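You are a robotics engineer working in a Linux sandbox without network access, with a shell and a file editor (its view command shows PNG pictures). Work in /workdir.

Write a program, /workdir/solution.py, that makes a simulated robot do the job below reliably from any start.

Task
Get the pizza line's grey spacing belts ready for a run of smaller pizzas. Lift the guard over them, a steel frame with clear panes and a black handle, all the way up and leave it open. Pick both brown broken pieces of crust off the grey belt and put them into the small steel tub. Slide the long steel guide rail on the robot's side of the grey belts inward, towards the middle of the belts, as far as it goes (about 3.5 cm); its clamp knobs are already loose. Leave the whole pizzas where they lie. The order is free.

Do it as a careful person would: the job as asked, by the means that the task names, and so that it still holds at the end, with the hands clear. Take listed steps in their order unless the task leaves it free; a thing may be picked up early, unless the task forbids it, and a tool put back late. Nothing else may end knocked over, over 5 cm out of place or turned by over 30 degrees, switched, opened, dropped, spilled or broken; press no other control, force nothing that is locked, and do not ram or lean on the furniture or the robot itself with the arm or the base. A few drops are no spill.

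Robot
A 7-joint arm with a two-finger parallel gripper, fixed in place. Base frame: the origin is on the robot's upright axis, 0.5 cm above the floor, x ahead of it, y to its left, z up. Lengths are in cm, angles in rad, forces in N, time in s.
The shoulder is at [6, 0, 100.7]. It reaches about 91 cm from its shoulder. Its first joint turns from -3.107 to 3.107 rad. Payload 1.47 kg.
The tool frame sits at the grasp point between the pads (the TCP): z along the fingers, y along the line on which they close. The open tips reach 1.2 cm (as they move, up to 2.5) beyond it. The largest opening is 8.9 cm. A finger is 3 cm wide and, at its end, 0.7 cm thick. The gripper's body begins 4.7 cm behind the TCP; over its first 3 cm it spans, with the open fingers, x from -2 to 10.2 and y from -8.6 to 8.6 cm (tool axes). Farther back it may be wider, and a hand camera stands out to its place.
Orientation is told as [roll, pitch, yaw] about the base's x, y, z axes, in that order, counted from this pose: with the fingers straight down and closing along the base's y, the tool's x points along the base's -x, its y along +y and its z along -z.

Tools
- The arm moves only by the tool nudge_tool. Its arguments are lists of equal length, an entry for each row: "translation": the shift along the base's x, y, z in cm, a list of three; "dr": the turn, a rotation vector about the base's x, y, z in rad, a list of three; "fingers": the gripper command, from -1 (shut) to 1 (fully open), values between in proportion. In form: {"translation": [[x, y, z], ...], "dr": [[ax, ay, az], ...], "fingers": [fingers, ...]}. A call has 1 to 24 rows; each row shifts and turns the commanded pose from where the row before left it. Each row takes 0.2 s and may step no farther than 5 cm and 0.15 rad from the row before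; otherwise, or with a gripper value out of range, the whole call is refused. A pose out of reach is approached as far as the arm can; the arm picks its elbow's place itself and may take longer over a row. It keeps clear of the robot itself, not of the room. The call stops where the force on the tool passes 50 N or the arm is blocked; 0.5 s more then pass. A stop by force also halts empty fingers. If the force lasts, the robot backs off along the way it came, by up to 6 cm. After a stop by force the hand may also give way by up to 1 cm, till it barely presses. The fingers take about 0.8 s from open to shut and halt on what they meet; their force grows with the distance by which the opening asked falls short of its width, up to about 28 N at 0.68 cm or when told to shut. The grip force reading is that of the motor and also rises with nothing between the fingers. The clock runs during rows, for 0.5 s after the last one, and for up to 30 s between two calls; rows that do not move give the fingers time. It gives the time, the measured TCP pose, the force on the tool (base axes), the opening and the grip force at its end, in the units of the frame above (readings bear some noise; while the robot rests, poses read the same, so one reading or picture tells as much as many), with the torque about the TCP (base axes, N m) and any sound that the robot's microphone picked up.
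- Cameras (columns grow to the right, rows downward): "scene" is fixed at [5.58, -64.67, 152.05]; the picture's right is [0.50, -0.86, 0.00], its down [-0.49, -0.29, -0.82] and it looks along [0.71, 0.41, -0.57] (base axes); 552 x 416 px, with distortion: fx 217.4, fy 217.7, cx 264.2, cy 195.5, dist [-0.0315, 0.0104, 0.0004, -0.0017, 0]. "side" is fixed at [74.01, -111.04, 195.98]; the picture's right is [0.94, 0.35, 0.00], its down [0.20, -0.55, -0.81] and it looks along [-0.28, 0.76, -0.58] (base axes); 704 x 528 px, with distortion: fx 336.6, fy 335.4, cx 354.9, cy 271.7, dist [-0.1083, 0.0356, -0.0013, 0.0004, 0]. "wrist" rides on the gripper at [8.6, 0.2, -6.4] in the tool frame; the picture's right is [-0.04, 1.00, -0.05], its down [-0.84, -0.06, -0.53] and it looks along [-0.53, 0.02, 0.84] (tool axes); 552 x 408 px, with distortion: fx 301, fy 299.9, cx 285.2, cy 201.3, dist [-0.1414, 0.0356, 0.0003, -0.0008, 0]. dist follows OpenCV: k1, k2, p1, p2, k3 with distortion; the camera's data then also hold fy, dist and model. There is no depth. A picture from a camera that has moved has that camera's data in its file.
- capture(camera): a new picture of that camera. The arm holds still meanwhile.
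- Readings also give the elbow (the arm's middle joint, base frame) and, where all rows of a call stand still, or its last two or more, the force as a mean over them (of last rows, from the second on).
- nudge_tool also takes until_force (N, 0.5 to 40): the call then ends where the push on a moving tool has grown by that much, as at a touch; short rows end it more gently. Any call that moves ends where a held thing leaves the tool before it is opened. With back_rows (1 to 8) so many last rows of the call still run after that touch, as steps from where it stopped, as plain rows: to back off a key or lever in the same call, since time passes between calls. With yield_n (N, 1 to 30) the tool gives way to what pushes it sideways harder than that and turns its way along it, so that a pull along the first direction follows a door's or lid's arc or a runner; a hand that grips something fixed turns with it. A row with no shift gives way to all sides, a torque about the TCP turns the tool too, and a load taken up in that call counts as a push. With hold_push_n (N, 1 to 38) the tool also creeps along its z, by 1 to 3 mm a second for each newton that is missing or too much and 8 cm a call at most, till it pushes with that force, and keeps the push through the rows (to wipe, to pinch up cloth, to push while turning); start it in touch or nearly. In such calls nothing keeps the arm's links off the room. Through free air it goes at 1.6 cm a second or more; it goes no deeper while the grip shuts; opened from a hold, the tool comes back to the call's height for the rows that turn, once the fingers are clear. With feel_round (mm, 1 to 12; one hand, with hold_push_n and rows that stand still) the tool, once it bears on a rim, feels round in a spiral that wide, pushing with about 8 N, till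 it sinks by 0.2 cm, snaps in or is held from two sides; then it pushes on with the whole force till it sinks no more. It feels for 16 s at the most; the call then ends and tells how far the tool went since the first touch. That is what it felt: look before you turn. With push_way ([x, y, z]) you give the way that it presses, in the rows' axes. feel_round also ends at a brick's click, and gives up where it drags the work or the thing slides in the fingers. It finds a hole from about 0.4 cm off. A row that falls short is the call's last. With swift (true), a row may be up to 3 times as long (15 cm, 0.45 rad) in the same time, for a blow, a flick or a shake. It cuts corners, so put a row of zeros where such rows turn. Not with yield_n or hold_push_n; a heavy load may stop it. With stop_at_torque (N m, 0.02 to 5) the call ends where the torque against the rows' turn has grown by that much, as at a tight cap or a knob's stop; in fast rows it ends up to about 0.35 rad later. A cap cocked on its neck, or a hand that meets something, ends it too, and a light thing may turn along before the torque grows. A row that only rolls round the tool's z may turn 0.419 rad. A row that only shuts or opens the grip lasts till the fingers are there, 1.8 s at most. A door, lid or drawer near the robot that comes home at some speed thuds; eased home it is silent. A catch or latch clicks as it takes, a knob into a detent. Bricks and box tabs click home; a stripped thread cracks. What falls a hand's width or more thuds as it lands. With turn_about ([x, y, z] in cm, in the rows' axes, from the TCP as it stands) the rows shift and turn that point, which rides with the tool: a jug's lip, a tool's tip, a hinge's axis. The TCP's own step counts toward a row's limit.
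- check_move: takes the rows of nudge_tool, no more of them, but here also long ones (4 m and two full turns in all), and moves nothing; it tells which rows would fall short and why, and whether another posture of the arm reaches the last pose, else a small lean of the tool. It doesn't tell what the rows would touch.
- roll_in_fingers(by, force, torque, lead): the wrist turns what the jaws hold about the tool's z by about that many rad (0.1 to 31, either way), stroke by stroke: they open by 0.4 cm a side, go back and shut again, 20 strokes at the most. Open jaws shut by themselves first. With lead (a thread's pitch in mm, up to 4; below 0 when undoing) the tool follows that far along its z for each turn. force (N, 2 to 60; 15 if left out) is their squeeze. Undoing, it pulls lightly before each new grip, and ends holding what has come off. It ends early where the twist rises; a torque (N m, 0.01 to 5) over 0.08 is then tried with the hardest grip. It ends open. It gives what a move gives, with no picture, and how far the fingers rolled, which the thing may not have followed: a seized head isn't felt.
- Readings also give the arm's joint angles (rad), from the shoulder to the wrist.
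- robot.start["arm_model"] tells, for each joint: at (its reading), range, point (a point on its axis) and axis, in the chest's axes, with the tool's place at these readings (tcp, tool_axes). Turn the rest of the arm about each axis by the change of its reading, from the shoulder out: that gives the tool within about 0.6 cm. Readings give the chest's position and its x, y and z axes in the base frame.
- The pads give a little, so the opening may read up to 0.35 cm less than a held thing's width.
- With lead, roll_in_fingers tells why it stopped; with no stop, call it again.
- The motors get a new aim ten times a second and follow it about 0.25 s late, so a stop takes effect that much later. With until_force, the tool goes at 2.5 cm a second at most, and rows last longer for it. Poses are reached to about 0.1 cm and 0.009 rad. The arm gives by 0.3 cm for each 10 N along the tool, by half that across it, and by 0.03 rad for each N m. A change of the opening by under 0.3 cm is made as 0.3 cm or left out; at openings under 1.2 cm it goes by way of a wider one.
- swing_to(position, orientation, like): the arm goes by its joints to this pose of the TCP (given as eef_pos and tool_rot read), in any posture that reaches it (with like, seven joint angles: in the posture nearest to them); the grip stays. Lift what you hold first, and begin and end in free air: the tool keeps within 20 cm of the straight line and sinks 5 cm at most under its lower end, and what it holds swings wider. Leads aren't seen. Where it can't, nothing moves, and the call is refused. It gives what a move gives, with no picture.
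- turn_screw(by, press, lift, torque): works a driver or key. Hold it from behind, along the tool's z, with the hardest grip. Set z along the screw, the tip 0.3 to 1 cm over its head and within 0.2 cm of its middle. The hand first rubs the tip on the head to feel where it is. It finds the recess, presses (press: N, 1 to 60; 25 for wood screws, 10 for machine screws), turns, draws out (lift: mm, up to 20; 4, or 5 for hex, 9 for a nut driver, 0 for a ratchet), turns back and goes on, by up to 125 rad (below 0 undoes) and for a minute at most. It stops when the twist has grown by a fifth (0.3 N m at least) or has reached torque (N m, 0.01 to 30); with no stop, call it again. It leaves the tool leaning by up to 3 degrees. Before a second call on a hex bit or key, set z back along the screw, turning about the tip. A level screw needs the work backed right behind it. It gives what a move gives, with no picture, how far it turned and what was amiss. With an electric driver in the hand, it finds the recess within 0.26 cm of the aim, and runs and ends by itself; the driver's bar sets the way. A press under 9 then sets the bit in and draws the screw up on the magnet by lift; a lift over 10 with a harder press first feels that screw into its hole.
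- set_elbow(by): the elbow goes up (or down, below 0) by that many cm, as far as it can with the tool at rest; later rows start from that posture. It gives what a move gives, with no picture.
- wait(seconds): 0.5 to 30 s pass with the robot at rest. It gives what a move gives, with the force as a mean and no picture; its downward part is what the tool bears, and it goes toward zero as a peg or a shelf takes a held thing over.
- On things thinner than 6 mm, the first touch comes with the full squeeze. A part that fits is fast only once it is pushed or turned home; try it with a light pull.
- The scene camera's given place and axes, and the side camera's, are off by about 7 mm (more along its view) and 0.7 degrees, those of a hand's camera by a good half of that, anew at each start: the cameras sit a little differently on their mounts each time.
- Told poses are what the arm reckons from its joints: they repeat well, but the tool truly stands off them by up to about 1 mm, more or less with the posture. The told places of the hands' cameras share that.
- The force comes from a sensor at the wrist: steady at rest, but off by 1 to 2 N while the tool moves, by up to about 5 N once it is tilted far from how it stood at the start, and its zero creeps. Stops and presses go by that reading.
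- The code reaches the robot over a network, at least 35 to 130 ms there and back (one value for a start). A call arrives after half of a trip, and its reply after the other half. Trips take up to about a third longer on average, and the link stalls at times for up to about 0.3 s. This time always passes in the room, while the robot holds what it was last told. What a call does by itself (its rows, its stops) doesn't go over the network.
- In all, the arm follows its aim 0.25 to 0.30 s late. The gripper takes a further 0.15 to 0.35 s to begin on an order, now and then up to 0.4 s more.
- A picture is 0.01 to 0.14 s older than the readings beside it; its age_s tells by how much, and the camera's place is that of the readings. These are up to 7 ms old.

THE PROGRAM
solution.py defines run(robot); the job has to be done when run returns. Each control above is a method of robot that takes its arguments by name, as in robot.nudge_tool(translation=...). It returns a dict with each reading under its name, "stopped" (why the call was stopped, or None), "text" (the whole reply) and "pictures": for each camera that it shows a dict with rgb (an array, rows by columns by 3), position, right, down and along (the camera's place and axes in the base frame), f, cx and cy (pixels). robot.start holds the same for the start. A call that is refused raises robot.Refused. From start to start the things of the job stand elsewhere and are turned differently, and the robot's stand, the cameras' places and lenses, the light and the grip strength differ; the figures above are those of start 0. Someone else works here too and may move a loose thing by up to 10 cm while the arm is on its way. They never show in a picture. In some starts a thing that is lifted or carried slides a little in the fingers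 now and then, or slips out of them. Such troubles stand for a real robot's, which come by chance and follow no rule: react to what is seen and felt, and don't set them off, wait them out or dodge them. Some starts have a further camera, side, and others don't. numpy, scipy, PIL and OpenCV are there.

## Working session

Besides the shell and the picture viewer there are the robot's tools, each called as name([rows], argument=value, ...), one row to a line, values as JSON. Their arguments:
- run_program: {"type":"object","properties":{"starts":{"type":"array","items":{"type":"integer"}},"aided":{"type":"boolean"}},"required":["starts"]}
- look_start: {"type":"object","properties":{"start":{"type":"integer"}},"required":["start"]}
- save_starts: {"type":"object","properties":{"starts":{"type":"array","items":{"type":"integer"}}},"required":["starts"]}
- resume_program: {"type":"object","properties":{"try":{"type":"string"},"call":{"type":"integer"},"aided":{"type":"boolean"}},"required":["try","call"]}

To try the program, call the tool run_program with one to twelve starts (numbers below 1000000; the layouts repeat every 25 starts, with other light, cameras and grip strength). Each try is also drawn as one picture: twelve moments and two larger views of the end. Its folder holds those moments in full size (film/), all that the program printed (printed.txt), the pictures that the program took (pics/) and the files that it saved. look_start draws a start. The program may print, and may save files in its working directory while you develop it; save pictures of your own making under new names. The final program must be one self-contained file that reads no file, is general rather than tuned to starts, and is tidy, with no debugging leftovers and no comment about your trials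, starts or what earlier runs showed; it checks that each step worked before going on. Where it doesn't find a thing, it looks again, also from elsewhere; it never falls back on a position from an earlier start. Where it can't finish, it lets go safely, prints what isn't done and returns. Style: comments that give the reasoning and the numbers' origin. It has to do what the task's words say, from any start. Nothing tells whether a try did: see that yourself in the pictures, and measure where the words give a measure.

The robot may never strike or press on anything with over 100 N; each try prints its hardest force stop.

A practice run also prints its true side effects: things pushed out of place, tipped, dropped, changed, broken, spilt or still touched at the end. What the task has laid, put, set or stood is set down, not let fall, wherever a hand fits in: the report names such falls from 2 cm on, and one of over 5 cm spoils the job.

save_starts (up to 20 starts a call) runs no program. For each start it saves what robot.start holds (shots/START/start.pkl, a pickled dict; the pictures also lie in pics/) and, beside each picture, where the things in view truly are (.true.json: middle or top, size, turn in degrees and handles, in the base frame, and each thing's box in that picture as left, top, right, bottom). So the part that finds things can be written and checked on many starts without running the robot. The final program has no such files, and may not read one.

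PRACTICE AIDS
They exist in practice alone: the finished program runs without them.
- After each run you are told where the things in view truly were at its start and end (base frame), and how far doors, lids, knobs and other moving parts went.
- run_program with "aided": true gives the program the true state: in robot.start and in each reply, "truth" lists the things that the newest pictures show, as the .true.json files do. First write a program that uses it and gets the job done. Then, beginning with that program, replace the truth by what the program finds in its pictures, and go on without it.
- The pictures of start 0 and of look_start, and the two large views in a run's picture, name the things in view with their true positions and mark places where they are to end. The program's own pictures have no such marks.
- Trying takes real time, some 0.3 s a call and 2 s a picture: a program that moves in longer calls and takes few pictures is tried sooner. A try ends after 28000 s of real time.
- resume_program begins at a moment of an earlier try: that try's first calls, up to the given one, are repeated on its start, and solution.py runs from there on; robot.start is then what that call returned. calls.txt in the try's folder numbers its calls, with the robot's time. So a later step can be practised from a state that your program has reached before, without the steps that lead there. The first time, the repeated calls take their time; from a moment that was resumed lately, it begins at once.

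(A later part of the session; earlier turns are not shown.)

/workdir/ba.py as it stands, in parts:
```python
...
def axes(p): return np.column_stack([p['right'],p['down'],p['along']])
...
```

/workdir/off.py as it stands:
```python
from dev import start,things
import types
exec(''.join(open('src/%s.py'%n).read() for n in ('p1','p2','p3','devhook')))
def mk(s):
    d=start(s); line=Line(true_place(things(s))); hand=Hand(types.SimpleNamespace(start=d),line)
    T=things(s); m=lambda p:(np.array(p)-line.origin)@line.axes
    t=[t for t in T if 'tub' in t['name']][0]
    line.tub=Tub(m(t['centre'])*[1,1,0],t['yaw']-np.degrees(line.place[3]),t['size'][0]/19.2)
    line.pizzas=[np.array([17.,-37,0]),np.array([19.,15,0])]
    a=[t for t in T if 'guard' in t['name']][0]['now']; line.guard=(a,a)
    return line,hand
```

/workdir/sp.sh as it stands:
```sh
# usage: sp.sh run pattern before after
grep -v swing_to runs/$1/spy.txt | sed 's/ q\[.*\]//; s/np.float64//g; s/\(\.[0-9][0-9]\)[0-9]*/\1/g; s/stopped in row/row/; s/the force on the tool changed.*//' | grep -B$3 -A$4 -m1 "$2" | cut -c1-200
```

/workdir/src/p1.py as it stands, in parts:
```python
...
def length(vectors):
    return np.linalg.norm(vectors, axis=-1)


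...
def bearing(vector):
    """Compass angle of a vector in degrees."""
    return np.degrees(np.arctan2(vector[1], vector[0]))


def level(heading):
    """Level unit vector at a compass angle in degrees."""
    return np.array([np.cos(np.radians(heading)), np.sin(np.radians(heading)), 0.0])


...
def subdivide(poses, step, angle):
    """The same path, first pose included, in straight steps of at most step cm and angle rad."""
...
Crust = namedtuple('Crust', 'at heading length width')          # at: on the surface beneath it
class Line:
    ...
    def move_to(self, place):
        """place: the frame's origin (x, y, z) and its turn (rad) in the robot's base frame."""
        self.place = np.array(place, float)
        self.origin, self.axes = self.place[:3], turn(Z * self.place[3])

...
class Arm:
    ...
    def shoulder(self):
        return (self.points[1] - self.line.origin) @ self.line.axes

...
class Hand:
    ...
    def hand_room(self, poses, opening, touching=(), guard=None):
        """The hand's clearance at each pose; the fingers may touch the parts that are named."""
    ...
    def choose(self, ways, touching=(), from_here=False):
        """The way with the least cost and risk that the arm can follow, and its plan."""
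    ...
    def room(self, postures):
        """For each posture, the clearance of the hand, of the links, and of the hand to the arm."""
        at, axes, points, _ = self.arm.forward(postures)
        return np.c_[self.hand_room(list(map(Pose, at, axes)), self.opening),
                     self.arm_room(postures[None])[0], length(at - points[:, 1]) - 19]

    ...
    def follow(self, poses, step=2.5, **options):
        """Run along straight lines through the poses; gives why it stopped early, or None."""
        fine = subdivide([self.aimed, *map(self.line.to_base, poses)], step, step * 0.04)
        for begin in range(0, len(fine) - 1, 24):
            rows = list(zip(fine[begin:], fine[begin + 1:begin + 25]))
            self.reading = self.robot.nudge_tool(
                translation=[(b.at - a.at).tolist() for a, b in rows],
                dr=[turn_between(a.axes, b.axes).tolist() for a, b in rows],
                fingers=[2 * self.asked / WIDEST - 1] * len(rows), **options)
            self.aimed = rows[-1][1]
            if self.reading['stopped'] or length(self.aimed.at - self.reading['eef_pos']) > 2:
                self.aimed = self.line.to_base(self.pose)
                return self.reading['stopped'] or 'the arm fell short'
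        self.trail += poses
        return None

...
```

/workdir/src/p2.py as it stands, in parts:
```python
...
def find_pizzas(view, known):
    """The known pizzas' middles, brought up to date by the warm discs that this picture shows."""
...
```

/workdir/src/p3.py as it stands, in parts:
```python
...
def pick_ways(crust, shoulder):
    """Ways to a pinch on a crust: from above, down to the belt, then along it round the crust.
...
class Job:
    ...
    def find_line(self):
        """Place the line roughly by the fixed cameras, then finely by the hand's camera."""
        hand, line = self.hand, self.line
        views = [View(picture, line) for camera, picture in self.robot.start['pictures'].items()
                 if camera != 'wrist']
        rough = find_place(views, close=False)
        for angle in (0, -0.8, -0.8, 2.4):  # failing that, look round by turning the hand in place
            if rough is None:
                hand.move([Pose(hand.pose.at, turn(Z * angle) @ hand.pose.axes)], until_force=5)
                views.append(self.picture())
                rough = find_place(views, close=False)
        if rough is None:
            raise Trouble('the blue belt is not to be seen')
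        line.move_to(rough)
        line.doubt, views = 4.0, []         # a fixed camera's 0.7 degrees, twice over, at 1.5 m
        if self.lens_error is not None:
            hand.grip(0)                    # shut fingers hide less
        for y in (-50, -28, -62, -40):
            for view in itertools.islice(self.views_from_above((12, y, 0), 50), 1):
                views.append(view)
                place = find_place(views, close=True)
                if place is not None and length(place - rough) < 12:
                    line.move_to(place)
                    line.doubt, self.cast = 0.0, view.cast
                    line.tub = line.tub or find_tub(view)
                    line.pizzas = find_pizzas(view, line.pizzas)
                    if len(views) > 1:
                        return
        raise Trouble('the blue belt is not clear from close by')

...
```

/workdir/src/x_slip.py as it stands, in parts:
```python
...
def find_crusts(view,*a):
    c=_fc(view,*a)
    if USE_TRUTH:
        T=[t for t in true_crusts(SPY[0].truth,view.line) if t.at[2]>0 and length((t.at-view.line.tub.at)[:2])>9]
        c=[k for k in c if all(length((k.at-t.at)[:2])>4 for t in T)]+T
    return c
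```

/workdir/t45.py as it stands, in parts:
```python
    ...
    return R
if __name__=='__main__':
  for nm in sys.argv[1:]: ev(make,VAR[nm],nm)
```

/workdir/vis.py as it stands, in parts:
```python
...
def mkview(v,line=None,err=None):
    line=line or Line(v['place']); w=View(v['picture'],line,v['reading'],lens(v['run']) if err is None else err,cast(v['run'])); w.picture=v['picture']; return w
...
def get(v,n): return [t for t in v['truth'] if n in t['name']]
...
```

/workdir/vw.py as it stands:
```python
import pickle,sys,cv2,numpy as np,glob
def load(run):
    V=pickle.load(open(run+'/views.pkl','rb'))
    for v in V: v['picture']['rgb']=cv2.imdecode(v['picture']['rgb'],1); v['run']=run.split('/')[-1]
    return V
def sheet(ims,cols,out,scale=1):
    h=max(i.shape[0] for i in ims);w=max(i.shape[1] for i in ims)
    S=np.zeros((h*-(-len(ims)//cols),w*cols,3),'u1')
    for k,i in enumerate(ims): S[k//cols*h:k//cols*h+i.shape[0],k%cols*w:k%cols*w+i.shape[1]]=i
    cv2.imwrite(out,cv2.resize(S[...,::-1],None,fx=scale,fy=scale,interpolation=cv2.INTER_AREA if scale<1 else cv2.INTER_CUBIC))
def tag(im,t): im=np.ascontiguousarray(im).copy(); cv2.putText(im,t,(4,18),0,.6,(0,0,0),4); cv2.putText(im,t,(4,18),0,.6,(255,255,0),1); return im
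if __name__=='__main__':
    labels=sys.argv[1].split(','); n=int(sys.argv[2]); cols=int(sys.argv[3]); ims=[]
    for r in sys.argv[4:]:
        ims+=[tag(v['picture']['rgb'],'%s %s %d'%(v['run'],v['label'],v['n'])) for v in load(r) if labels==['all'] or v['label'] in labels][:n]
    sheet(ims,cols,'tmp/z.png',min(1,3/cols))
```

```bash
cd /workdir && awk '/^44 /,/^150 /' runs/022_start619/spy.txt | grep -v "swing_to" | sed 's/ q\[[^]]*\]//; s/nudge_tool/n/; s/until_force/uf/' | cut -c1-150
```

```text
47 n  t94 p[ 12.23 -12.05   8.36] F[-0.4  0.3  0.2] w8.88 g0
48 capture {'camera': 'wrist'} close cpu18
      picked at [12.45 -9.97 -0.  ] -176 6.5 2.6
49 n {'uf': 3} t97 p[ 12.44 -10.26   4.17] F[-0.   0.5  0.2] w8.88 g0
50 n {'uf': 1.5} t102 p[ 12.53 -10.27   1.78] F[-0.8  0.4  1. ] w8.88 g1 STOP stopped in row 22: the force on the tool changed by as much as was asked
51 n  t103 p[ 12.44 -10.35   2.52] F[0.  0.4 0.1] w8.88 g0
52 n {'uf': 5} t104 p[ 12.45 -10.33   2.54] F[-0.2  0.4  0.1] w8.88 g0
53 n  t106 p[ 12.49 -10.34   2.91] F[-2.4 -0.7  5.5] w3.52 g1
      TRUTH [52.0, 0.0, [12.4, -9.8, 0.7], [23.1, -12.8, 0.5], [5.0, -64.8, 3.8]]
54 n {'uf': 10} t108 p[ 12.33 -10.98   5.12] F[-0.3  0.2 -0.2] w3.45 g0 STOP stopped in row 7: the held thing left the tool; the commanded pose is now
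      TRUTH [52.0, 0.0, [13.2, -9.8, 0.7], [23.1, -12.8, 0.5], [5.0, -64.8, 3.8]]
      TROUBLE 54 a move was stopped: stopped in row 7: the held thing left the tool; the commanded pose is now the measured one
55 n {'uf': 2} t110 p[ 12.37 -10.94   2.91] F[-0.3  0.3  0.8] w3.45 g0 STOP stopped in row 11: the force on the tool changed by as much as was asked; 
      TRUTH [52.0, 0.0, [13.0, -9.8, 0.6], [23.1, -12.8, 0.5], [5.0, -64.8, 3.8]]
56 n  t112 p[ 12.37 -10.94   2.91] F[-0.   0.5  0.2] w7.24 g0
      TRUTH [52.0, 0.0, [13.2, -9.9, 0.6], [23.1, -12.8, 0.5], [5.0, -64.8, 3.8]]
57 n {'uf': 15} t113 p[ 12.42 -10.28   2.58] F[0.  0.3 0.4] w7.24 g0
58 n {'uf': 15} t113 p[ 12.42 -10.3    2.61] F[-0.2  0.2  0.2] w7.24 g0
59 n {'uf': 15} t115 p[ 12.4  -10.31   4.2 ] F[-0.1  0.3  0.2] w7.24 g0
60 n {'uf': 15} t117 p[ 12.25 -11.82   8.43] F[-0.4  0.4 -0.3] w7.24 g0
61 n {'uf': 15} t118 p[ 12.23 -12.06   8.4 ] F[-0.3  0.4  0.2] w7.24 g0
65 capture {'camera': 'wrist'} tubcheck cpu18
69 capture {'camera': 'wrist'} crusts cpu19
73 n  t144 p[10.   -6.19  8.45] F[-0.4 -0.2 -0.2] w8.55 g0
74 capture {'camera': 'wrist'} close cpu26
      picked at [13.48 -9.12 -0.  ] -138 5.7 3.1
75 n {'uf': 3} t146 p[11.1  -7.16  4.21] F[-0.4  0.2  0.5] w8.55 g0
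76 n {'uf': 1.5} t152 p[11.15 -7.13  1.7 ] F[-0.3  0.4  0.7] w8.55 g0 STOP stopped in row 23: the force on the tool changed by as much as was asked; t
77 n  t152 p[11.09 -7.21  2.53] F[-0.5  0.2  0.1] w8.55 g0
78 n {'uf': 5} t155 p[13.49 -9.76  2.46] F[-0.5  0.4  0.2] w8.55 g0
79 n  t157 p[13.52 -9.72  2.78] F[-0.8  0.1  5.1] w3.04 g2
      TRUTH [52.0, 0.0, [12.8, -9.1, 0.9], [23.1, -12.8, 0.5], [5.0, -64.8, 3.8]]
80 n {'uf': 10} t161 p[10.14 -6.1   8.02] F[-0.1 -0.1 -0.2] w3.00 g0
      TRUTH [52.0, 0.0, [9.4, -5.4, 5.7], [23.1, -12.8, 0.5], [5.0, -64.8, 3.8]]
81 capture {'camera': 'wrist'} held cpu27
82 n  t170 p[  7.68 -33.56  14.61] F[-0.3  0.4  0. ] w2.96 g0
      TRUTH [52.0, 0.0, [8.6, -5.6, 0.8], [23.1, -12.8, 0.5], [5.0, -64.8, 3.8]]
83 n  t171 p[  7.7  -33.49  14.6 ] F[-0.3  0.5 -0.1] w5.56 g0
84 n  t175 p[  4.95 -64.88  14.56] F[-0.1  0.   0. ] w5.56 g0
85 n  t176 p[  4.92 -64.91  14.52] F[-0.4  0.4  0.1] w3.08 g0
86 capture {'camera': 'wrist'} overtub cpu31
      TROUBLE 86 the crust is not between the fingers
89 capture {'camera': 'wrist'} tubcheck cpu31
93 capture {'camera': 'wrist'} crusts cpu32
101 n  t207 p[ 11.29 -13.01   8.97] F[-0.3  0.4  0. ] w6.88 g0
102 capture {'camera': 'wrist'} close cpu41
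      picked at [ 23.05 -12.13  -0.  ] -156 4.7 2.8
103 n {'uf': 3} t209 p[ 12.71 -12.88   4.71] F[-0.3  0.4  0.3] w6.88 g0
104 n {'uf': 1.5} t214 p[ 12.76 -12.87   2.46] F[-0.  -0.3  0.5] w6.88 g0 STOP stopped in row 21: the force on the tool changed by as much as was aske
105 n  t215 p[ 12.75 -12.9    2.95] F[-0.3  0.2 -0.2] w6.88 g0
106 n {'uf': 5} t220 p[ 21.96 -12.69   2.98] F[-0.5  0.1  0. ] w6.88 g0
107 n {'uf': 5} t222 p[ 22.62 -12.64   2.96] F[-0.3  0.2  0. ] w6.88 g0
108 n  t224 p[ 22.62 -12.65   2.96] F[-0.5 -0.   0.4] w1.56 g1
      TRUTH [52.0, 0.0, [8.6, -5.6, 0.8], [23.1, -12.8, 0.6], [5.0, -64.8, 3.8]]
109 n {'uf': 10} t230 p[ 11.75 -12.71   6.35] F[-0.1  0.3  0.1] w1.52 g1
      TRUTH [52.0, 0.0, [8.6, -5.6, 0.8], [12.1, -12.9, 3.7], [5.0, -64.8, 3.8]]
110 n {'uf': 10} t231 p[ 11.21 -12.74   8.5 ] F[-0.1  0.3  0.3] w1.52 g1
      TRUTH [52.0, 0.0, [8.6, -5.6, 0.8], [11.6, -12.9, 5.8], [5.0, -64.8, 3.8]]
111 capture {'camera': 'wrist'} held cpu41
112 n  t239 p[  8.47 -55.36  14.75] F[-0.4  0.  -0.3] w1.52 g0
      TRUTH [52.0, 0.0, [8.6, -5.6, 0.8], [8.3, -55.5, 11.9], [5.0, -64.8, 3.8]]
113 n  t240 p[  5.39 -64.82  14.73] F[-0.1  0.1 -0.1] w1.52 g1
      TRUTH [52.0, 0.0, [8.6, -5.6, 0.8], [4.3, -64.7, 12.0], [5.0, -64.8, 3.8]]
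114 capture {'camera': 'wrist'} overtub cpu43
115 n {'uf': 3} t246 p[  5.85 -65.21   4.99] F[-0.4 -0.3  0.2] w1.52 g0
      TRUTH [52.0, 0.0, [8.6, -5.6, 0.8], [4.8, -65.1, 2.3], [5.0, -64.8, 3.8]]
116 n {'uf': 1.5} t249 p[  5.91 -65.2    3.53] F[-0.4  0.3  1.3] w1.52 g0 STOP stopped in row 13: the force on the tool changed by as much as was aske
      TRUTH [52.0, 0.0, [8.6, -5.6, 0.8], [4.9, -65.2, 1.0], [5.0, -64.8, 3.8]]
117 capture {'camera': 'wrist'} overtub cpu44
118 n  t251 p[  5.91 -65.2    3.54] F[-0.3  0.3  0.4] w3.72 g0
      TRUTH [52.0, 0.0, [8.6, -5.6, 0.8], [4.7, -65.9, 1.0], [5.0, -64.8, 3.8]]
119 n  t254 p[  5.28 -65.11  14.69] F[-0.2 -0.1  0.2] w3.72 g0
      TRUTH [52.0, 0.0, [8.6, -5.6, 0.8], [4.7, -65.9, 0.9], [5.0, -64.8, 3.8]]
122 capture {'camera': 'wrist'} tubcheck cpu44
125 capture {'camera': 'wrist'} crusts cpu45
128 n  t275 p[ 6.99 -6.39  8.48] F[-0.1  0.1  0. ] w7.20 g0
129 capture {'camera': 'wrist'} close cpu52
      picked at [ 8.95 -4.89 -0.  ] 45 5.3 3.1
130 n {'uf': 3} t276 p[ 7.07 -6.33  8.53] F[-0.4 -0.6 -0.1] w7.20 g0 STOP stopped in row 2: the force on the tool changed by as much as was asked; the
      TROUBLE 130 a move was stopped: stopped in row 2: the force on the tool changed by as much as was asked; the commanded pose now lies on the row'
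131 n {'uf': 15} t277 p[ 6.84 -6.42  8.45] F[-0.2 -0.2 -0.3] w7.20 g0
135 capture {'camera': 'wrist'} tubcheck cpu52
139 capture {'camera': 'wrist'} crusts cpu53
142 capture {'camera': 'wrist'} close cpu60
      picked at [ 8.96 -4.89 -0.  ] 45 5.3 3.1
143 n {'uf': 3} t299 p[ 6.99 -6.3   8.03] F[-0.7 -1.8 -2.3] w7.16 g0 STOP stopped in row 2: the force on the tool changed by as much as was asked; the
      TROUBLE 143 a move was stopped: stopped in row 2: the force on the tool changed by as much as was asked; the commanded pose now lies on the row'
144 n {'uf': 15} t300 p[ 6.95 -6.33  8.1 ] F[-0.9 -2.8 -4.8] w7.12 g0
148 capture {'camera': 'wrist'} tubcheck cpu60
```

```bash
cd /workdir && grep -B3 "TRUTH" runs/022_start622/spy.txt | sed 's/ q\[[^]]*\]//; s/nudge_tool/n/; s/until_force/uf/' | cut -c1-130 | tail -42
```

```text
      TRUTH [52.0, 0.0, [13.0, -68.9, 1.0], [11.3, -45.7, 8.7], [14.9, -68.0, 3.8]]
87 n  t187 p[ 11.08 -45.56  11.47] F[0.6 0.3 0. ] w4.00 g0
      TRUTH [52.0, 0.0, [13.0, -68.9, 1.0], [11.3, -40.9, 2.7], [14.9, -68.0, 3.8]]
--
90 capture {'camera': 'wrist'} overtub cpu24
91 n {'uf': 3} t197 p[ 13.5  -66.71   5.96] F[-0.1  0.1 -0.2] w1.51 g0
92 n {'uf': 1.5} t201 p[ 13.53 -66.74   3.77] F[0.5 0.1 1. ] w1.51 g0
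      TRUTH [52.0, 0.0, [13.1, -68.8, 1.1], [11.3, -40.9, 2.7], [14.9, -68.0, 3.8]]
--
      TROUBLE 93 the crust is not between the fingers
94 n {'uf': 15} t202 p[ 13.52 -66.74   3.77] F[0.4 0.1 0.8] w1.51 g0
95 n {'uf': 15} t203 p[ 13.49 -66.77   5.95] F[ 0.1 -0.1  0.1] w1.51 g0
      TRUTH [52.0, 0.0, [13.0, -68.9, 1.0], [11.3, -40.9, 2.7], [14.9, -68.0, 3.8]]
--
108 n  t223 p[ 11.1  -40.94   4.98] F[ 0.1  0.2 -0.2] w5.00 g0
109 n {'uf': 5} t224 p[ 11.1  -40.94   4.96] F[ 0.1  0.1 -0.2] w5.00 g0
110 n  t226 p[ 11.1  -40.94   4.98] F[0.1 0.3 0. ] w1.44 g2
      TRUTH [52.0, 0.0, [13.0, -68.9, 1.0], [11.3, -40.8, 2.9], [14.9, -68.0, 3.8]]
111 n {'uf': 10} t229 p[  9.58 -40.86  10.48] F[-0.2  0.2 -0.1] w1.40 g1
      TRUTH [52.0, 0.0, [13.0, -68.9, 1.0], [9.8, -40.7, 8.3], [14.9, -68.0, 3.8]]
112 capture {'camera': 'wrist'}
      TRUTH [52.0, 0.0, [13.0, -68.9, 1.0], [9.8, -40.7, 8.4], [14.9, -68.0, 3.8]] held cpu26
113 n  t236 p[ 11.   -66.61  14.42] F[0.4 0.6 0.2] w1.40 g1
      TRUTH [52.0, 0.0, [13.0, -68.9, 1.0], [11.9, -66.4, 12.4], [14.9, -68.0, 3.8]]
114 capture {'camera': 'wrist'}
      TRUTH [52.0, 0.0, [13.0, -68.9, 1.0], [11.8, -66.4, 12.4], [14.9, -68.0, 3.8]] overtub cpu28
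115 n {'uf': 3} t241 p[ 13.46 -66.73   5.99] F[ 0.2  0.1 -0.1] w1.40 g1
      TRUTH [52.0, 0.0, [13.0, -68.9, 1.0], [14.3, -66.5, 4.0], [14.9, -68.0, 3.8]]
116 n {'uf': 1.5} t244 p[ 13.5  -66.76   3.75] F[0.5 0.3 1.2] w1.40 g1
      TRUTH [52.0, 0.0, [13.0, -68.9, 1.0], [14.3, -66.5, 1.8], [14.9, -68.0, 3.8]]
117 capture {'camera': 'wrist'} overtub cpu29
118 n  t246 p[ 13.49 -66.8    3.76] F[ 0.5 -0.6  0.5] w3.49 g0
      TRUTH [52.0, 0.0, [12.9, -69.9, 1.1], [14.4, -66.8, 1.4], [14.9, -67.9, 3.8]]
119 n  t249 p[ 10.96 -66.76  14.4 ] F[0.3 0.1 0.1] w3.49 g0
      TRUTH [52.0, 0.0, [12.9, -69.9, 1.0], [14.3, -66.8, 1.3], [14.9, -67.9, 3.8]]
--
129 n {'uf': 4} t262 p[ -5.95 -13.44   4.53] F[ 0.2 -0.1  0.3] w0.00 g22
130 n {'uf': 2} t267 p[ -3.58 -13.36   4.54] F[-0.3  0.   0. ] w0.00 g22 STOP stopped in row 18: the force on the tool changed by 
131 n {'uf': 16} t272 p[ -0.23 -13.24   4.45] F[-7.2 -1.7  0.7] w0.00 g22
      TRUTH [52.0, 3.27, [12.9, -69.9, 1.0], [14.3, -66.8, 1.3], [14.9, -67.9, 3.8]]
132 n {'uf': 16} t274 p[ -0.02 -13.22   4.41] F[-2.8 -0.   0.7] w0.00 g22 STOP stopped in row 8: the force on the tool changed by 
      TRUTH [52.0, 3.5, [12.9, -69.9, 1.0], [14.3, -66.8, 1.3], [14.9, -67.9, 3.8]]
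```

```bash
cd /workdir && cat > t50.py <<'EOF'
from off import *
from multiprocessing import Pool
C0=[Crust(np.array([12.3,-10.8,0]),4,6.5,2.7),Crust(np.array([23.1,-12.7,0]),25,4.8,2.9)]
def desc(hand,c,others):
    hand.line.crusts=others
    way,plan=hand.choose(pick_ways(c,hand.arm.shoulder()),('belts',))
    if way is None: return '   NONE           '
    p=way.poses[-1]; h=bearing(-p.axes[:,0]) if p.axes[2,2]<-.999 else bearing(p.axes[:,2])
    e=abs(p.axes[:,1]@level(c.heading))>.7
    return '%s h%4.0f t%2.0f r%.1f/%.1f'%('END' if e else '   ',h,np.degrees(np.arccos(-p.axes[2,2])),hand.hand_room(subdivide(way.poses,1,.06),way.opening,('belts',)).min(),plan.room)
def one(n):
    line,hand=mk(n); line.guard=(52,52)
    return '%2d '%n+'|'.join([desc(hand,C0[0]._replace(at=C0[0].at+Y*dy),[C0[1]]) for dy in (-.6,0,.9)]+[desc(hand,C0[1]._replace(at=C0[1].at+Y*dy),[]) for dy in (0,.9)])
if __name__=='__main__':
  with Pool(2) as p: print('\n'.join(p.map(one,eval(sys.argv[1]))))
EOF
OMP_NUM_THREADS=1 python3 t50.py "range(25)"; grep -B2 "TRUTH" runs/022_start622/spy.txt | sed 's/ q\[[^]]*\]//; s/nudge_tool/n/; s/until_force/uf/' | cut -c1-120 | awk '/^6[4-9] /,/^7[5-9] /' | head -24
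```

```text
64 capture {'camera': 'wrist'}
      TRUTH [52.0, 0.0, [11.7, -67.2, 11.5], [23.1, -12.8, 0.6], [15.4, -67.8, 3.8]] overtub cpu18
65 n {'uf': 3} t139 p[ 13.25 -68.25   5.91] F[0.4 0.2 0.1] w1.44 g1
      TRUTH [52.0, 0.0, [13.4, -68.7, 3.1], [23.1, -12.8, 0.6], [15.4, -67.8, 3.8]]
66 n {'uf': 1.5} t143 p[ 13.22 -68.25   3.7 ] F[0.4 0.1 0.1] w1.44 g1
      TRUTH [52.0, 0.0, [13.4, -68.7, 1.1], [23.1, -12.8, 0.6], [15.4, -67.8, 3.8]]
67 capture {'camera': 'wrist'} overtub cpu18
68 n  t144 p[ 13.25 -68.22   3.71] F[ 1.5  0.9 -0.1] w3.64 g0
      TRUTH [52.0, 0.0, [13.0, -68.9, 1.0], [23.1, -12.8, 0.6], [15.0, -67.9, 3.8]]
69 n  t147 p[ 11.31 -66.67  14.37] F[ 0.6  0.1 -0.3] w3.64 g0
      TRUTH [52.0, 0.0, [13.0, -68.9, 1.0], [23.1, -12.8, 0.6], [14.9, -68.0, 3.8]]
--
82 n {'uf': 5} t173 p[ 22.32 -12.84   2.9 ] F[0.5 0.1 0.2] w6.84 g0
83 n  t174 p[ 22.33 -12.82   2.86] F[0.5 0.2 0.4] w1.51 g1
      TRUTH [52.0, 0.0, [13.0, -68.9, 1.0], [23.1, -12.9, 0.6], [14.9, -68.0, 3.8]]
84 n {'uf': 10} t179 p[ 15.84 -12.98   8.31] F[0.5 0.2 0. ] w1.51 g0
      TRUTH [52.0, 0.0, [13.0, -68.9, 1.0], [16.6, -13.1, 5.7], [14.9, -68.0, 3.8]]
85 capture {'camera': 'wrist'} held cpu22
86 n  t186 p[ 11.07 -45.6   11.47] F[0.5 0.2 0. ] w1.51 g0
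      TRUTH [52.0, 0.0, [13.0, -68.9, 1.0], [11.3, -45.7, 8.7], [14.9, -68.0, 3.8]]
87 n  t187 p[ 11.08 -45.56  11.47] F[0.6 0.3 0. ] w4.00 g0
      TRUTH [52.0, 0.0, [13.0, -68.9, 1.0], [11.3, -40.9, 2.7], [14.9, -68.0, 3.8]]
--
91 n {'uf': 3} t197 p[ 13.5  -66.71   5.96] F[-0.1  0.1 -0.2] w1.51 g0Traceback (most recent call last):
  File "/workdir/t50.py", line 15, in <module>
    with Pool(2) as p: print('\n'.join(p.map(one,eval(sys.argv[1]))))
                                                      ^^^
NameError: name 'sys' is not defined. Did you forget to import 'sys'?
```

```bash
cd /workdir && sed -i '1s/.*/import sys\nfrom off import */' t50.py && OMP_NUM_THREADS=1 python3 t50.py "range(25)"
```

```text
 0     h   4 t30 r1.7/4.0|    h   4 t30 r1.7/4.0|    h  16 t38 r1.6/4.0|    h   1 t63 r1.1/3.6|    h   1 t63 r1.1/3.3
 1     h   4 t30 r1.7/4.0|    h   4 t30 r1.7/4.0|    h  16 t30 r1.7/4.0|    h  13 t63 r1.0/4.0|    h  13 t63 r1.0/4.0
 2     h   4 t22 r1.8/4.0|    h   4 t22 r1.8/4.0|    h   4 t22 r1.6/4.0|    h  13 t63 r1.0/4.0|    h  13 t63 r1.0/4.0
 3     h   4 t22 r1.8/4.0|    h   4 t22 r1.8/4.0|    h   4 t22 r1.6/4.0|    h  13 t63 r1.0/4.0|    h  13 t63 r1.0/4.0
 4     h   4 t22 r1.8/4.0|    h   4 t22 r1.8/4.0|    h   4 t22 r1.6/4.0|    h  25 t63 r1.0/3.1|    h  25 t63 r1.0/3.8
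 5     h   4 t22 r1.8/4.0|    h   4 t22 r1.8/4.0|    h   4 t22 r1.6/4.0|    h  25 t63 r1.0/3.3|    h  25 t63 r1.0/4.0
 6     h   4 t30 r1.7/4.0|    h   4 t30 r1.7/4.0|    h  16 t30 r1.7/4.0|    h  13 t63 r1.0/4.0|    h  13 t63 r1.0/3.8
 7     h   4 t12 r1.9/4.0|    h   4 t22 r1.8/4.0|    h   4 t12 r1.6/4.0|    h  25 t63 r1.0/4.0|    h  25 t63 r1.0/4.0
 8     h   4 t30 r1.7/4.0|    h   4 t30 r1.7/4.0|    h  16 t30 r1.7/4.0|    h   1 t63 r1.0/3.5|    h   1 t63 r1.0/3.5
 9     h   4 t22 r1.8/4.0|    h   4 t22 r1.8/4.0|    h   4 t22 r1.6/4.0|    h  13 t63 r1.0/4.0|    h  13 t63 r1.0/4.0
10     h   4 t30 r1.7/4.0|    h   4 t30 r1.7/4.0|    h  16 t30 r1.7/4.0|    h  13 t63 r1.0/4.0|    h  13 t63 r1.0/3.8
11     h   4 t12 r1.9/4.0|    h   4 t22 r1.8/4.0|    h   4 t12 r1.6/4.0|    h  13 t63 r1.0/4.0|    h  25 t63 r1.0/3.8
12     h   4 t12 r1.9/4.0|    h   4 t22 r1.8/4.0|    h   4 t12 r1.6/4.0|    h  25 t63 r1.0/3.6|    h  25 t63 r1.0/3.4
13     h   4 t12 r1.9/4.0|    h   4 t22 r1.8/4.0|    h   4 t12 r1.6/4.0|    h  25 t63 r1.0/3.3|    h  25 t63 r1.0/3.3
14     h   4 t22 r1.8/4.0|    h   4 t22 r1.8/4.0|    h   4 t22 r1.6/4.0|    h  13 t63 r1.0/4.0|    h  13 t63 r1.0/4.0
15     h   4 t22 r1.8/4.0|    h   4 t22 r1.8/4.0|    h   4 t12 r1.6/4.0|    h  13 t63 r1.0/3.6|    h  13 t63 r1.0/3.9
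16     h   4 t30 r1.7/4.0|    h   4 t30 r1.7/4.0|    h   4 t22 r1.6/4.0|    h  13 t63 r1.0/4.0|    h  13 t63 r1.0/4.0
17     h   4 t22 r1.8/4.0|    h   4 t22 r1.8/4.0|    h   4 t22 r1.6/4.0|    h  13 t63 r1.0/4.0|    h  13 t63 r1.0/4.0
18     h   4 t30 r1.7/4.0|    h   4 t30 r1.7/4.0|    h  16 t30 r1.7/4.0|    h  25 t63 r1.0/3.6|    h  25 t63 r1.0/3.2
19     h-176 t 0 r1.7/4.0|    h-176 t 0 r1.7/4.0|    h-176 t 0 r1.7/4.0|    h  25 t63 r1.0/4.0|    h  25 t63 r1.0/4.0
20     h   4 t12 r1.9/4.0|    h   4 t22 r1.8/4.0|    h   4 t12 r1.6/4.0|    h  13 t63 r1.0/4.0|    h  25 t63 r1.0/3.6
21     h   4 t12 r1.9/4.0|    h   4 t22 r1.8/4.0|    h   4 t12 r1.6/4.0|    h  25 t63 r1.0/3.6|    h  25 t63 r1.0/3.6
22     h   4 t30 r1.7/4.0|    h   4 t30 r1.7/4.0|    h  16 t30 r1.7/4.0|    h  13 t63 r1.0/3.1|    h  13 t63 r1.0/3.1
23     h   4 t22 r1.8/4.0|    h   4 t22 r1.8/4.0|    h   4 t22 r1.6/4.0|    h  25 t63 r1.0/3.3|    h  25 t63 r1.0/3.4
24     h   4 t22 r1.8/4.0|    h   4 t22 r1.8/4.0|    h   4 t22 r1.6/4.0|    h  13 t63 r1.0/4.0|    h  13 t63 r1.0/4.0
```

```bash
cd /workdir && cat > t51.py <<'EOF'
from t50 import *
line,hand=mk(19); line.guard=(52,52); line.crusts=[C0[1]]
c=Crust(np.array([12.45,-9.97,0]),4,6.5,2.6)
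W=[w for w in pick_ways(c,hand.arm.shoulder()) if length(w.poses[1].at-w.poses[2].at)<.1][::3]
for w in W:
    p=w.poses[-1]; P=subdivide(w.poses,1,.06); room=np.minimum(hand.hand_room(P,w.opening,('belts',)),3)
    if room.min()<.3: continue
    risk=1/room-1/3; c1=w.cost+risk.max()+risk.mean()
    if c1>2.7: continue
    plan=hand.plan(P)
    print('h%4.0f t%2.0f o%.1f cost %.2f %.2f'%(bearing(p.axes[:,1])-90,np.degrees(np.arccos(-p.axes[2,2])),w.opening,w.cost,c1),plan and '%.1f %.3f %.2f %s'%(plan.room,plan.agility,c1+max(0, 2 / plan.room - 2 / 3) + max(0, 0.3 / plan.agility - 2),plan.joints))
EOF
OMP_NUM_THREADS=1 python3 t51.py; grep -n -A12 "^3[7-9] capture\|^4[0-3] capture" runs/022_start619/spy.txt | cut -c1-150 | head -24; python3 vw.py crusts,close 3 3 runs/022_start619
```

```text
h-176 t30 o5.4 cost 0.90 1.87 4.0 0.208 1.87 [-0.48  0.02 -0.01  2.18 -0.2   0.44  0.34]
h-176 t38 o5.4 cost 0.97 1.55 4.0 0.152 1.55 [ 1.15  0.28 -1.62  2.29  0.47  0.24 -0.14]
h-188 t30 o6.0 cost 1.08 2.39 4.0 0.245 2.39 [-0.43  0.04 -0.02  2.13 -0.41  0.53  0.73]
h-164 t30 o6.0 cost 1.08 2.10 4.0 0.200 2.10 [-0.47  0.01 -0.04  2.19  0.07  0.42 -0.12]
h-164 t38 o6.0 cost 1.15 1.50 3.9 0.170 1.50 [ 1.11  0.3  -1.62  2.25  0.92  0.35 -0.75]
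h-152 t30 o6.6 cost 1.63 2.48 4.0 0.224 2.48 [-0.51  0.02 -0.02  2.16  0.32  0.48 -0.55]
h-152 t38 o6.6 cost 1.70 1.89 4.0 0.151 1.89 [-0.33 -0.01 -0.18  2.26  0.59  0.29 -0.79]
h -98 t30 o8.9 cost 2.06 2.59 4.0 0.368 2.59 [-0.64  0.28 -0.07  1.73  0.6   1.12 -1.68]
h -98 t38 o8.9 cost 2.13 2.44 4.0 0.379 2.44 [-0.68  0.29 -0.09  1.76  0.77  1.15 -1.81]
h -98 t46 o8.9 cost 2.19 2.51 4.0 0.390 2.51 [-0.76  0.3  -0.05  1.78  0.9   1.19 -1.92]
h -98 t54 o8.9 cost 2.26 2.66 4.0 0.401 2.66 [-0.85  0.33 -0.01  1.8   1.03  1.24 -2.03]
49:37 capture {'camera': 'wrist'} guard cpu11
50-      guard seen 51.73333333333411
51-38 swing_to  t77 p[-21.51   4.7   52.87] F[-0.5  0.7  0.2] w2.56 g0 q[ 0.83 -0.65  0.03  2.17 -1.8   1.59 -0.23]
52-39 swing_to  t78 p[-11.53  -0.42  41.2 ] F[-0.5  0.6 -0.1] w2.56 g0 q[ 0.42 -0.62  0.02  2.14 -1.27  1.38 -0.2 ]
53-40 swing_to  t80 p[-6.51 -5.8  33.95] F[-0.2  0.4 -0.1] w2.56 g0 q[ 0.02 -0.58  0.01  2.1  -0.74  1.18 -0.15]
54-41 swing_to  t81 p[ -1.46 -11.97  33.85] F[-0.2  0.4  0.1] w2.56 g0 q[-0.37 -0.55 -0.02  2.06 -0.23  0.96 -0.11]
55-42 swing_to  t82 p[  2.24 -17.48  22.96] F[-0.3  0.6 -0.1] w2.56 g0 q[-0.51 -0.46 -0.09  2.26 -0.03  0.75 -0.01]
56:43 capture {'camera': 'wrist'} crusts cpu12
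57-44 swing_to  t90 p[  6.1  -16.13  18.9 ] F[-0.2  0.6  0. ] w2.56 g0 q[-0.57 -0.21 -0.06  2.06  0.12  0.88 -0.53]
58-45 swing_to  t91 p[  9.49 -14.21  13.87] F[-0.1  0.1  0.2] w2.56 g0 q[-0.54  0.04 -0.12  1.87  0.27  1.   -1.04]
59-46 swing_to  t93 p[ 12.25 -12.04   8.4 ] F[-0.1  0.   0.2] w2.56 g0 q[-0.72  0.29  0.04  1.68  0.4   1.14 -1.55]
60-47 nudge_tool  t94 p[ 12.23 -12.05   8.36] F[-0.4  0.3  0.2] w8.88 g0 q[-0.72  0.29  0.04  1.68  0.41  1.14 -1.55]
61-48 capture {'camera': 'wrist'} close cpu18
62-      picked at [12.45 -9.97 -0.  ] -176 6.5 2.6
63-49 nudge_tool {'until_force': 3} t97 p[ 12.44 -10.26   4.17] F[-0.   0.5  0.2] w8.88 g0 q[-0.69  0.34  0.06  1.74  0.42  1.03 -1.56]
64-50 nudge_tool {'until_force': 1.5} t102 p[ 12.53 -10.27   1.78] F[-0.8  0.4  1. ] w8.88 g1 q[-0.69  0.36  0.06  1.77  0.43  0.97 -1.58] STOP stoppe
65-51 nudge_tool  t103 p[ 12.44 -10.35   2.52] F[0.  0.4 0.1] w8.88 g0 q[-0.69  0.35  0.06  1.76  0.43  0.99 -1.57]
66-52 nudge_tool {'until_force': 5} t104 p[ 12.45 -10.33   2.54] F[-0.2  0.4  0.1] w8.88 g0 q[-0.69  0.35  0.06  1.76  0.43  0.99 -1.57]
67-53 nudge_tool  t106 p[ 12.49 -10.34   2.91] F[-2.4 -0.7  5.5] w3.52 g1 q[-0.69  0.35  0.06  1.76  0.43  0.99 -1.57]
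68-      TRUTH [52.0, 0.0, [12.4, -9.8, 0.7], [23.1, -12.8, 0.5], [5.0, -64.8, 3.8]]
```

View /workdir/tmp/z.png

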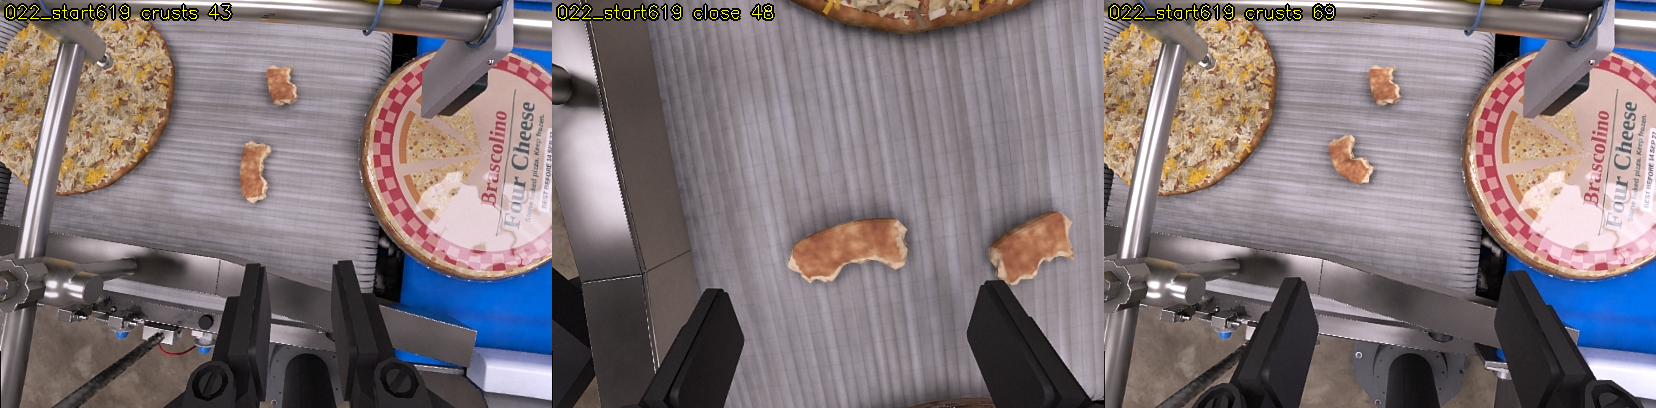

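```bash
cd /workdir && cat > t52.py <<'EOF'
from t50 import *
import vis
V=vis.load('runs/022_start619'); line,hand=mk(19); line.move_to(V[-1]['used']); line.guard=(51.7,51.7); line.pizzas=[]
for v in V:
    if v['label'] in('survey','crusts') and v['n']<100:
        w=vis.mkview(v,line); line.pizzas=find_pizzas(w,line.pizzas); C=find_crusts(w) if v['label']=='crusts' else []
        print(v['n'],line.pizzas,[(c.at,round(c.heading),round(c.length,1),round(c.width,1)) for c in C])
        if C:
            C.sort(key=lambda c:c.at[0]); hand.reading=v['reading']; n=[0]; P=hand.plan
            def cnt(*a,**k):
                r=P(*a,**k); n[0]+=1; p=a[0][-1]
                if v['n']==43 and n[0]<70 and n[0]%4==1: print('    ',round(bearing(p.axes[:,1])-90),round(np.degrees(np.arccos(-p.axes[2,2]))),len(a[0]),r and (round(r.room,1),round(r.agility,3)))
                return r
            hand.plan=cnt; print('  ',desc(hand,C[0],C[1:]),n); hand.plan=P
EOF
OMP_NUM_THREADS=1 python3 t52.py | sed 's/np.float64//g'
```

```text
10 [array([ 16.67, -36.67,  -0.  ])] []
13 [array([ 16.89, -36.  ,  -0.  ]), array([20.22, 14.56, -0.  ])] []
43 [array([ 16.78, -36.22,  -0.  ]), array([20.33, 14.44,  0.  ])] [(array([ 23.12, -12.14,  -0.  ]), -155, (4.8), (2.9)), (array([ 12.42, -10.26,  -0.  ]), -175, (6.4), (2.8))]
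     -175 0 13 ((4.0), (0.338))
       h-175 t 0 r1.6/4.0 [1]
69 [array([20.33, 14.56, -0.  ]), array([ 16.67, -36.11,  -0.  ])] [(array([ 23.13, -12.1 ,  -0.  ]), -156, (4.7), (2.9)), (array([13.45, -9.21, -0.  ]), -137, (5.7), (3.1))]
       h  43 t46 r2.8/4.0 [1]
93 [array([ 16.67, -36.11,  -0.  ]), array([20.44, 14.44, -0.  ])] [(array([ 23.12, -12.14,  -0.  ]), -155, (4.8), (2.9)), (array([ 8.95, -4.98, -0.  ]), 46, (5.2), (3.1))]
       h-158 t 0 r0.4/4.0 [1]
```

```bash
cd /workdir && for r in runs/017_start44 runs/020_start419 runs/021_start4* ; do echo $r; grep -B2 "close cpu" $r/spy.txt | grep nudge | cut -c1-150; done; grep -c "w8.8.*" runs/0[12]*/spy.txt | grep -v ":0" | head -20; sed -n 1,16p runs/022_start619/spy.txt | cut -c1-150
```

```text
runs/017_start44
43 nudge_tool  t82 p[  5.74 -11.38   7.73] F[-0.1 -0.5  0.2] w5.56 g0 q[-0.41  0.14 -0.1   1.84  0.02  1.16  0.12]
71 nudge_tool  t142 p[ 16.1  -16.01   7.85] F[-0.4  0.   0.2] w5.69 g0 q[-0.66  0.13  0.02  2.13  2.09  0.36 -2.29]
runs/020_start419
94 nudge_tool  t121 p[ 54.64 -27.85  98.32] F[ 0.6  1.6 -0.1] w6.33 g0 q[-2.18  0.33  1.64  2.28 -0.77  0.28  0.46]
123 nudge_tool  t182 p[ 52.73 -31.7   98.33] F[ 0.2  1.7 -0.7] w6.37 g0 q[-2.21  0.35  1.6   2.27 -0.8   0.29  0.47]
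runs/021_start419
44 nudge_tool  t89 p[ 54.67 -27.82  98.3 ] F[ 0.2  1.6 -0.1] w6.37 g0 q[ 0.97 -0.35 -1.51  2.28 -0.81  0.29  0.49]
75 nudge_tool  t149 p[ 52.7  -31.66  98.32] F[ 0.3  1.6 -0.2] w6.37 g0 q[-2.21  0.35  1.6   2.27 -0.8   0.29  0.46]
runs/021_start444
44 nudge_tool  t92 p[ 52.94 -27.36  98.34] F[0.3 0.1 0.1] w6.29 g0 q[-0.4  -0.06 -0.13  2.27  0.11  0.42 -0.2 ]
74 nudge_tool  t152 p[ 52.67 -31.74  98.32] F[0.2 0.1 0.2] w6.32 g0 q[-2.21  0.35  1.6   2.27 -0.79  0.3   0.46]
runs/021_start469
44 nudge_tool  t92 p[ 53.01 -27.16  98.26] F[0.7 0.6 0.3] w6.36 g0 q[-0.36 -0.07 -0.17  2.28  0.11  0.41 -0.19]
73 nudge_tool  t153 p[ 54.22 -29.44  98.23] F[0.5 0.4 0.3] w7.00 g0 q[-2.08  0.48  1.64  2.2  -1.24  0.58  1.07]
runs/021_start494
46 nudge_tool  t96 p[ 53.26 -27.38  98.47] F[-0.6  0.3  0.3] w6.36 g0 q[-0.42 -0.   -0.11  2.13  0.06  0.63 -0.13]
74 nudge_tool  t158 p[ 52.71 -31.8   98.52] F[-1.4  0.5 -0.1] w6.40 g0 q[-2.22  0.37  1.6   2.26 -0.8   0.3   0.45]
runs/017_start0/spy.txt:5
runs/022_start619/spy.txt:5
1 nudge_tool  t2 p[-23.78   8.17  33.01] F[ 0.   0.  -0.1] w0.00 g21 q[ 1.44 -0.38 -0.84  1.48 -0.29  1.91 -2.6 ]
      TRUTH [-0.0, 0.0, [12.2, -10.8, 0.6], [23.1, -12.8, 0.5], [5.0, -64.8, 3.8]]
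2 swing_to  t5 p[-38.53   9.32  49.77] F[-0.4  0.7  0. ] w0.00 g22 q[ 1.07 -0.49 -0.18  1.37 -0.2   1.7  -2.06]
3 swing_to  t7 p[-25.81  -0.73  61.14] F[ 0.   0.8 -0.1] w0.00 g22 q[ 0.46 -0.54 -0.3   1.21  0.25  1.57 -1.71]
4 swing_to  t8 p[-25.44 -17.94  74.82] F[-0.5  0.7  0. ] w0.00 g22 q[-0.15 -0.6  -0.41  1.06  0.69  1.43 -1.36]
5 swing_to  t10 p[ -8.17 -17.71  55.51] F[-0.4  0.7  0.1] w0.00 g22 q[-0.41 -0.54 -0.3   1.51  0.46  1.33 -1.12]
6 swing_to  t11 p[ -2.35 -23.6   31.41] F[-0.3  0.4  0. ] w0.00 g21 q[-0.62 -0.48 -0.2   1.96  0.21  1.23 -0.87]
7 swing_to  t12 p[ -1.91 -28.86  23.79] F[-0.3  0.2 -0.1] w0.00 g21 q[-1.04 -0.47  0.02  2.15  0.37  1.1  -0.64]
8 swing_to  t14 p[ -3.88 -36.43  14.71] F[-0.1  0.4  0. ] w0.00 g21 q[-1.5  -0.44  0.26  2.33  0.54  0.99 -0.42]
9 swing_to  t15 p[ -6.43 -45.28  36.21] F[-0.8  0.3  0.3] w0.00 g21 q[-1.72 -0.67  0.27  2.13  0.45  0.86 -0.38]
10 capture {'camera': 'wrist'} survey cpu2
11 swing_to  t17 p[  2.15 -48.9   29.8 ] F[-0.3  0.6 -0.1] w0.00 g22 q[-1.63 -0.35  0.3   2.07  0.43  0.65 -0.4 ]
12 swing_to  t19 p[  2.88 -30.32  39.91] F[-0.1  0.3 -0.1] w0.00 g21 q[-0.94 -0.3   0.03  1.62  0.05  1.23 -0.09]
13 capture {'camera': 'wrist'} survey cpu4
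14 swing_to  t25 p[ -5.39 -24.34  48.62] F[-0.2  0.4 -0.2] w0.00 g22 q[-0.43 -0.47 -0.17  1.5  -0.17  1.43  0.33]
15 swing_to  t26 p[-11.39 -26.83  52.58] F[-0.2  0.9  0.2] w0.00 g22 q[ 0.05 -0.62 -0.37  1.37 -0.37  1.64  0.73]
```

save_starts(starts=[619])

```text
shots/619: start.pkl, pics/000_scene.true.json, pics/000_wrist.true.json, pics/000_side.true.json
```

```bash
cd /workdir && cat > t53.py <<'EOF'
from t50 import *
import vis
V=vis.load('runs/022_start619'); line,hand=mk(19); line.move_to(V[-1]['used']); line.guard=(52,52)
print([repr(c.at[2]) for c in find_crusts(vis.mkview([v for v in V if v['n']==43][0],line))])
for n in (0,3,8,19):
  line,hand=mk(n); line.guard=(52,52)
  for c,o in ((C0[0],[C0[1]]),(C0[1],[])):
    line.crusts=o; best={}
    for w in pick_ways(c,hand.arm.shoulder()):
        if w.opening>7.1: continue
        sp=min(map(hand.arm.spare_reach,w.poses))
        if sp<.3: continue
        p=w.poses[-1]; P=subdivide(w.poses,1,.06); room=np.minimum(hand.hand_room(P,w.opening,('belts',)),3)
        if room.min()<.3: continue
        risk=1/room-1/3; c1=w.cost+risk.max()+risk.mean()+.5/sp; t=round(np.degrees(np.arccos(-p.axes[2,2])))
        if c1<best.get(t,(9,))[0]: best[t]=(c1,room.min(),bearing(-p.axes[:,1])+90,length(w.poses[1].at-w.poses[2].at),sp)
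    print(n,' '.join('t%d:%.2f r%.1f h%.0f s%.0f sp%.0f|'%(t,*best[t]) for t in sorted(best,key=best.get)[:5]))
EOF
OMP_NUM_THREADS=1 python3 t53.py; grep -h "felt" runs/018*/spy.txt | sed 's/Crust.*//' | awk '{print $NF}' | cut -c1-4 | sort | uniq -c
```

```text
['np.float64(-5.773159728050814e-15)', 'np.float64(-9.43689570931383e-15)']
0 t30:1.54 r1.7 h184 s2 sp2| t38:1.54 r1.5 h184 s0 sp5| t22:2.77 r2.1 h196 s2 sp1| t46:3.58 r0.6 h208 s0 sp8|
0 t63:2.64 r1.0 h205 s5 sp2| t59:3.15 r0.7 h205 s7 sp2| t54:4.19 r0.5 h205 s7 sp1|
3 t22:1.33 r1.8 h184 s4 sp5| t30:1.35 r1.7 h184 s2 sp8| t12:1.47 r2.1 h184 s4 sp2| t38:1.48 r1.5 h184 s0 sp11| t46:3.55 r0.6 h208 s0 sp15|
3 t63:2.45 r1.0 h205 s5 sp9| t59:2.89 r0.7 h205 s7 sp8| t38:3.41 r0.5 h205 s13 sp3| t54:3.60 r0.5 h205 s7 sp8| t46:4.54 r0.3 h205 s10 sp6|
8 t30:1.41 r1.7 h184 s2 sp4| t38:1.51 r1.5 h184 s0 sp7| t22:1.71 r1.9 h184 s2 sp2| t46:3.57 r0.6 h208 s0 sp10|
8 t63:2.53 r1.0 h205 s5 sp4| t59:2.99 r0.7 h205 s7 sp3| t54:3.76 r0.5 h205 s7 sp2| t46:5.25 r0.4 h205 s8 sp1|
      3 12.0
      2 22.0
      5 29.9
      2 30.0
     13 63.0/workdir/t53.py:15: RuntimeWarning: invalid value encountered in arccos
  risk=1/room-1/3; c1=w.cost+risk.max()+risk.mean()+.5/sp; t=round(np.degrees(np.arccos(-p.axes[2,2])))
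Traceback (most recent call last):
  File "/workdir/t53.py", line 15, in <module>
    risk=1/room-1/3; c1=w.cost+risk.max()+risk.mean()+.5/sp; t=round(np.degrees(np.arccos(-p.axes[2,2])))
                                                               ~~~~~^^^^^^^^^^^^^^^^^^^^^^^^^^^^^^^^^^^^^
ValueError: cannot convert float NaN to integer
```

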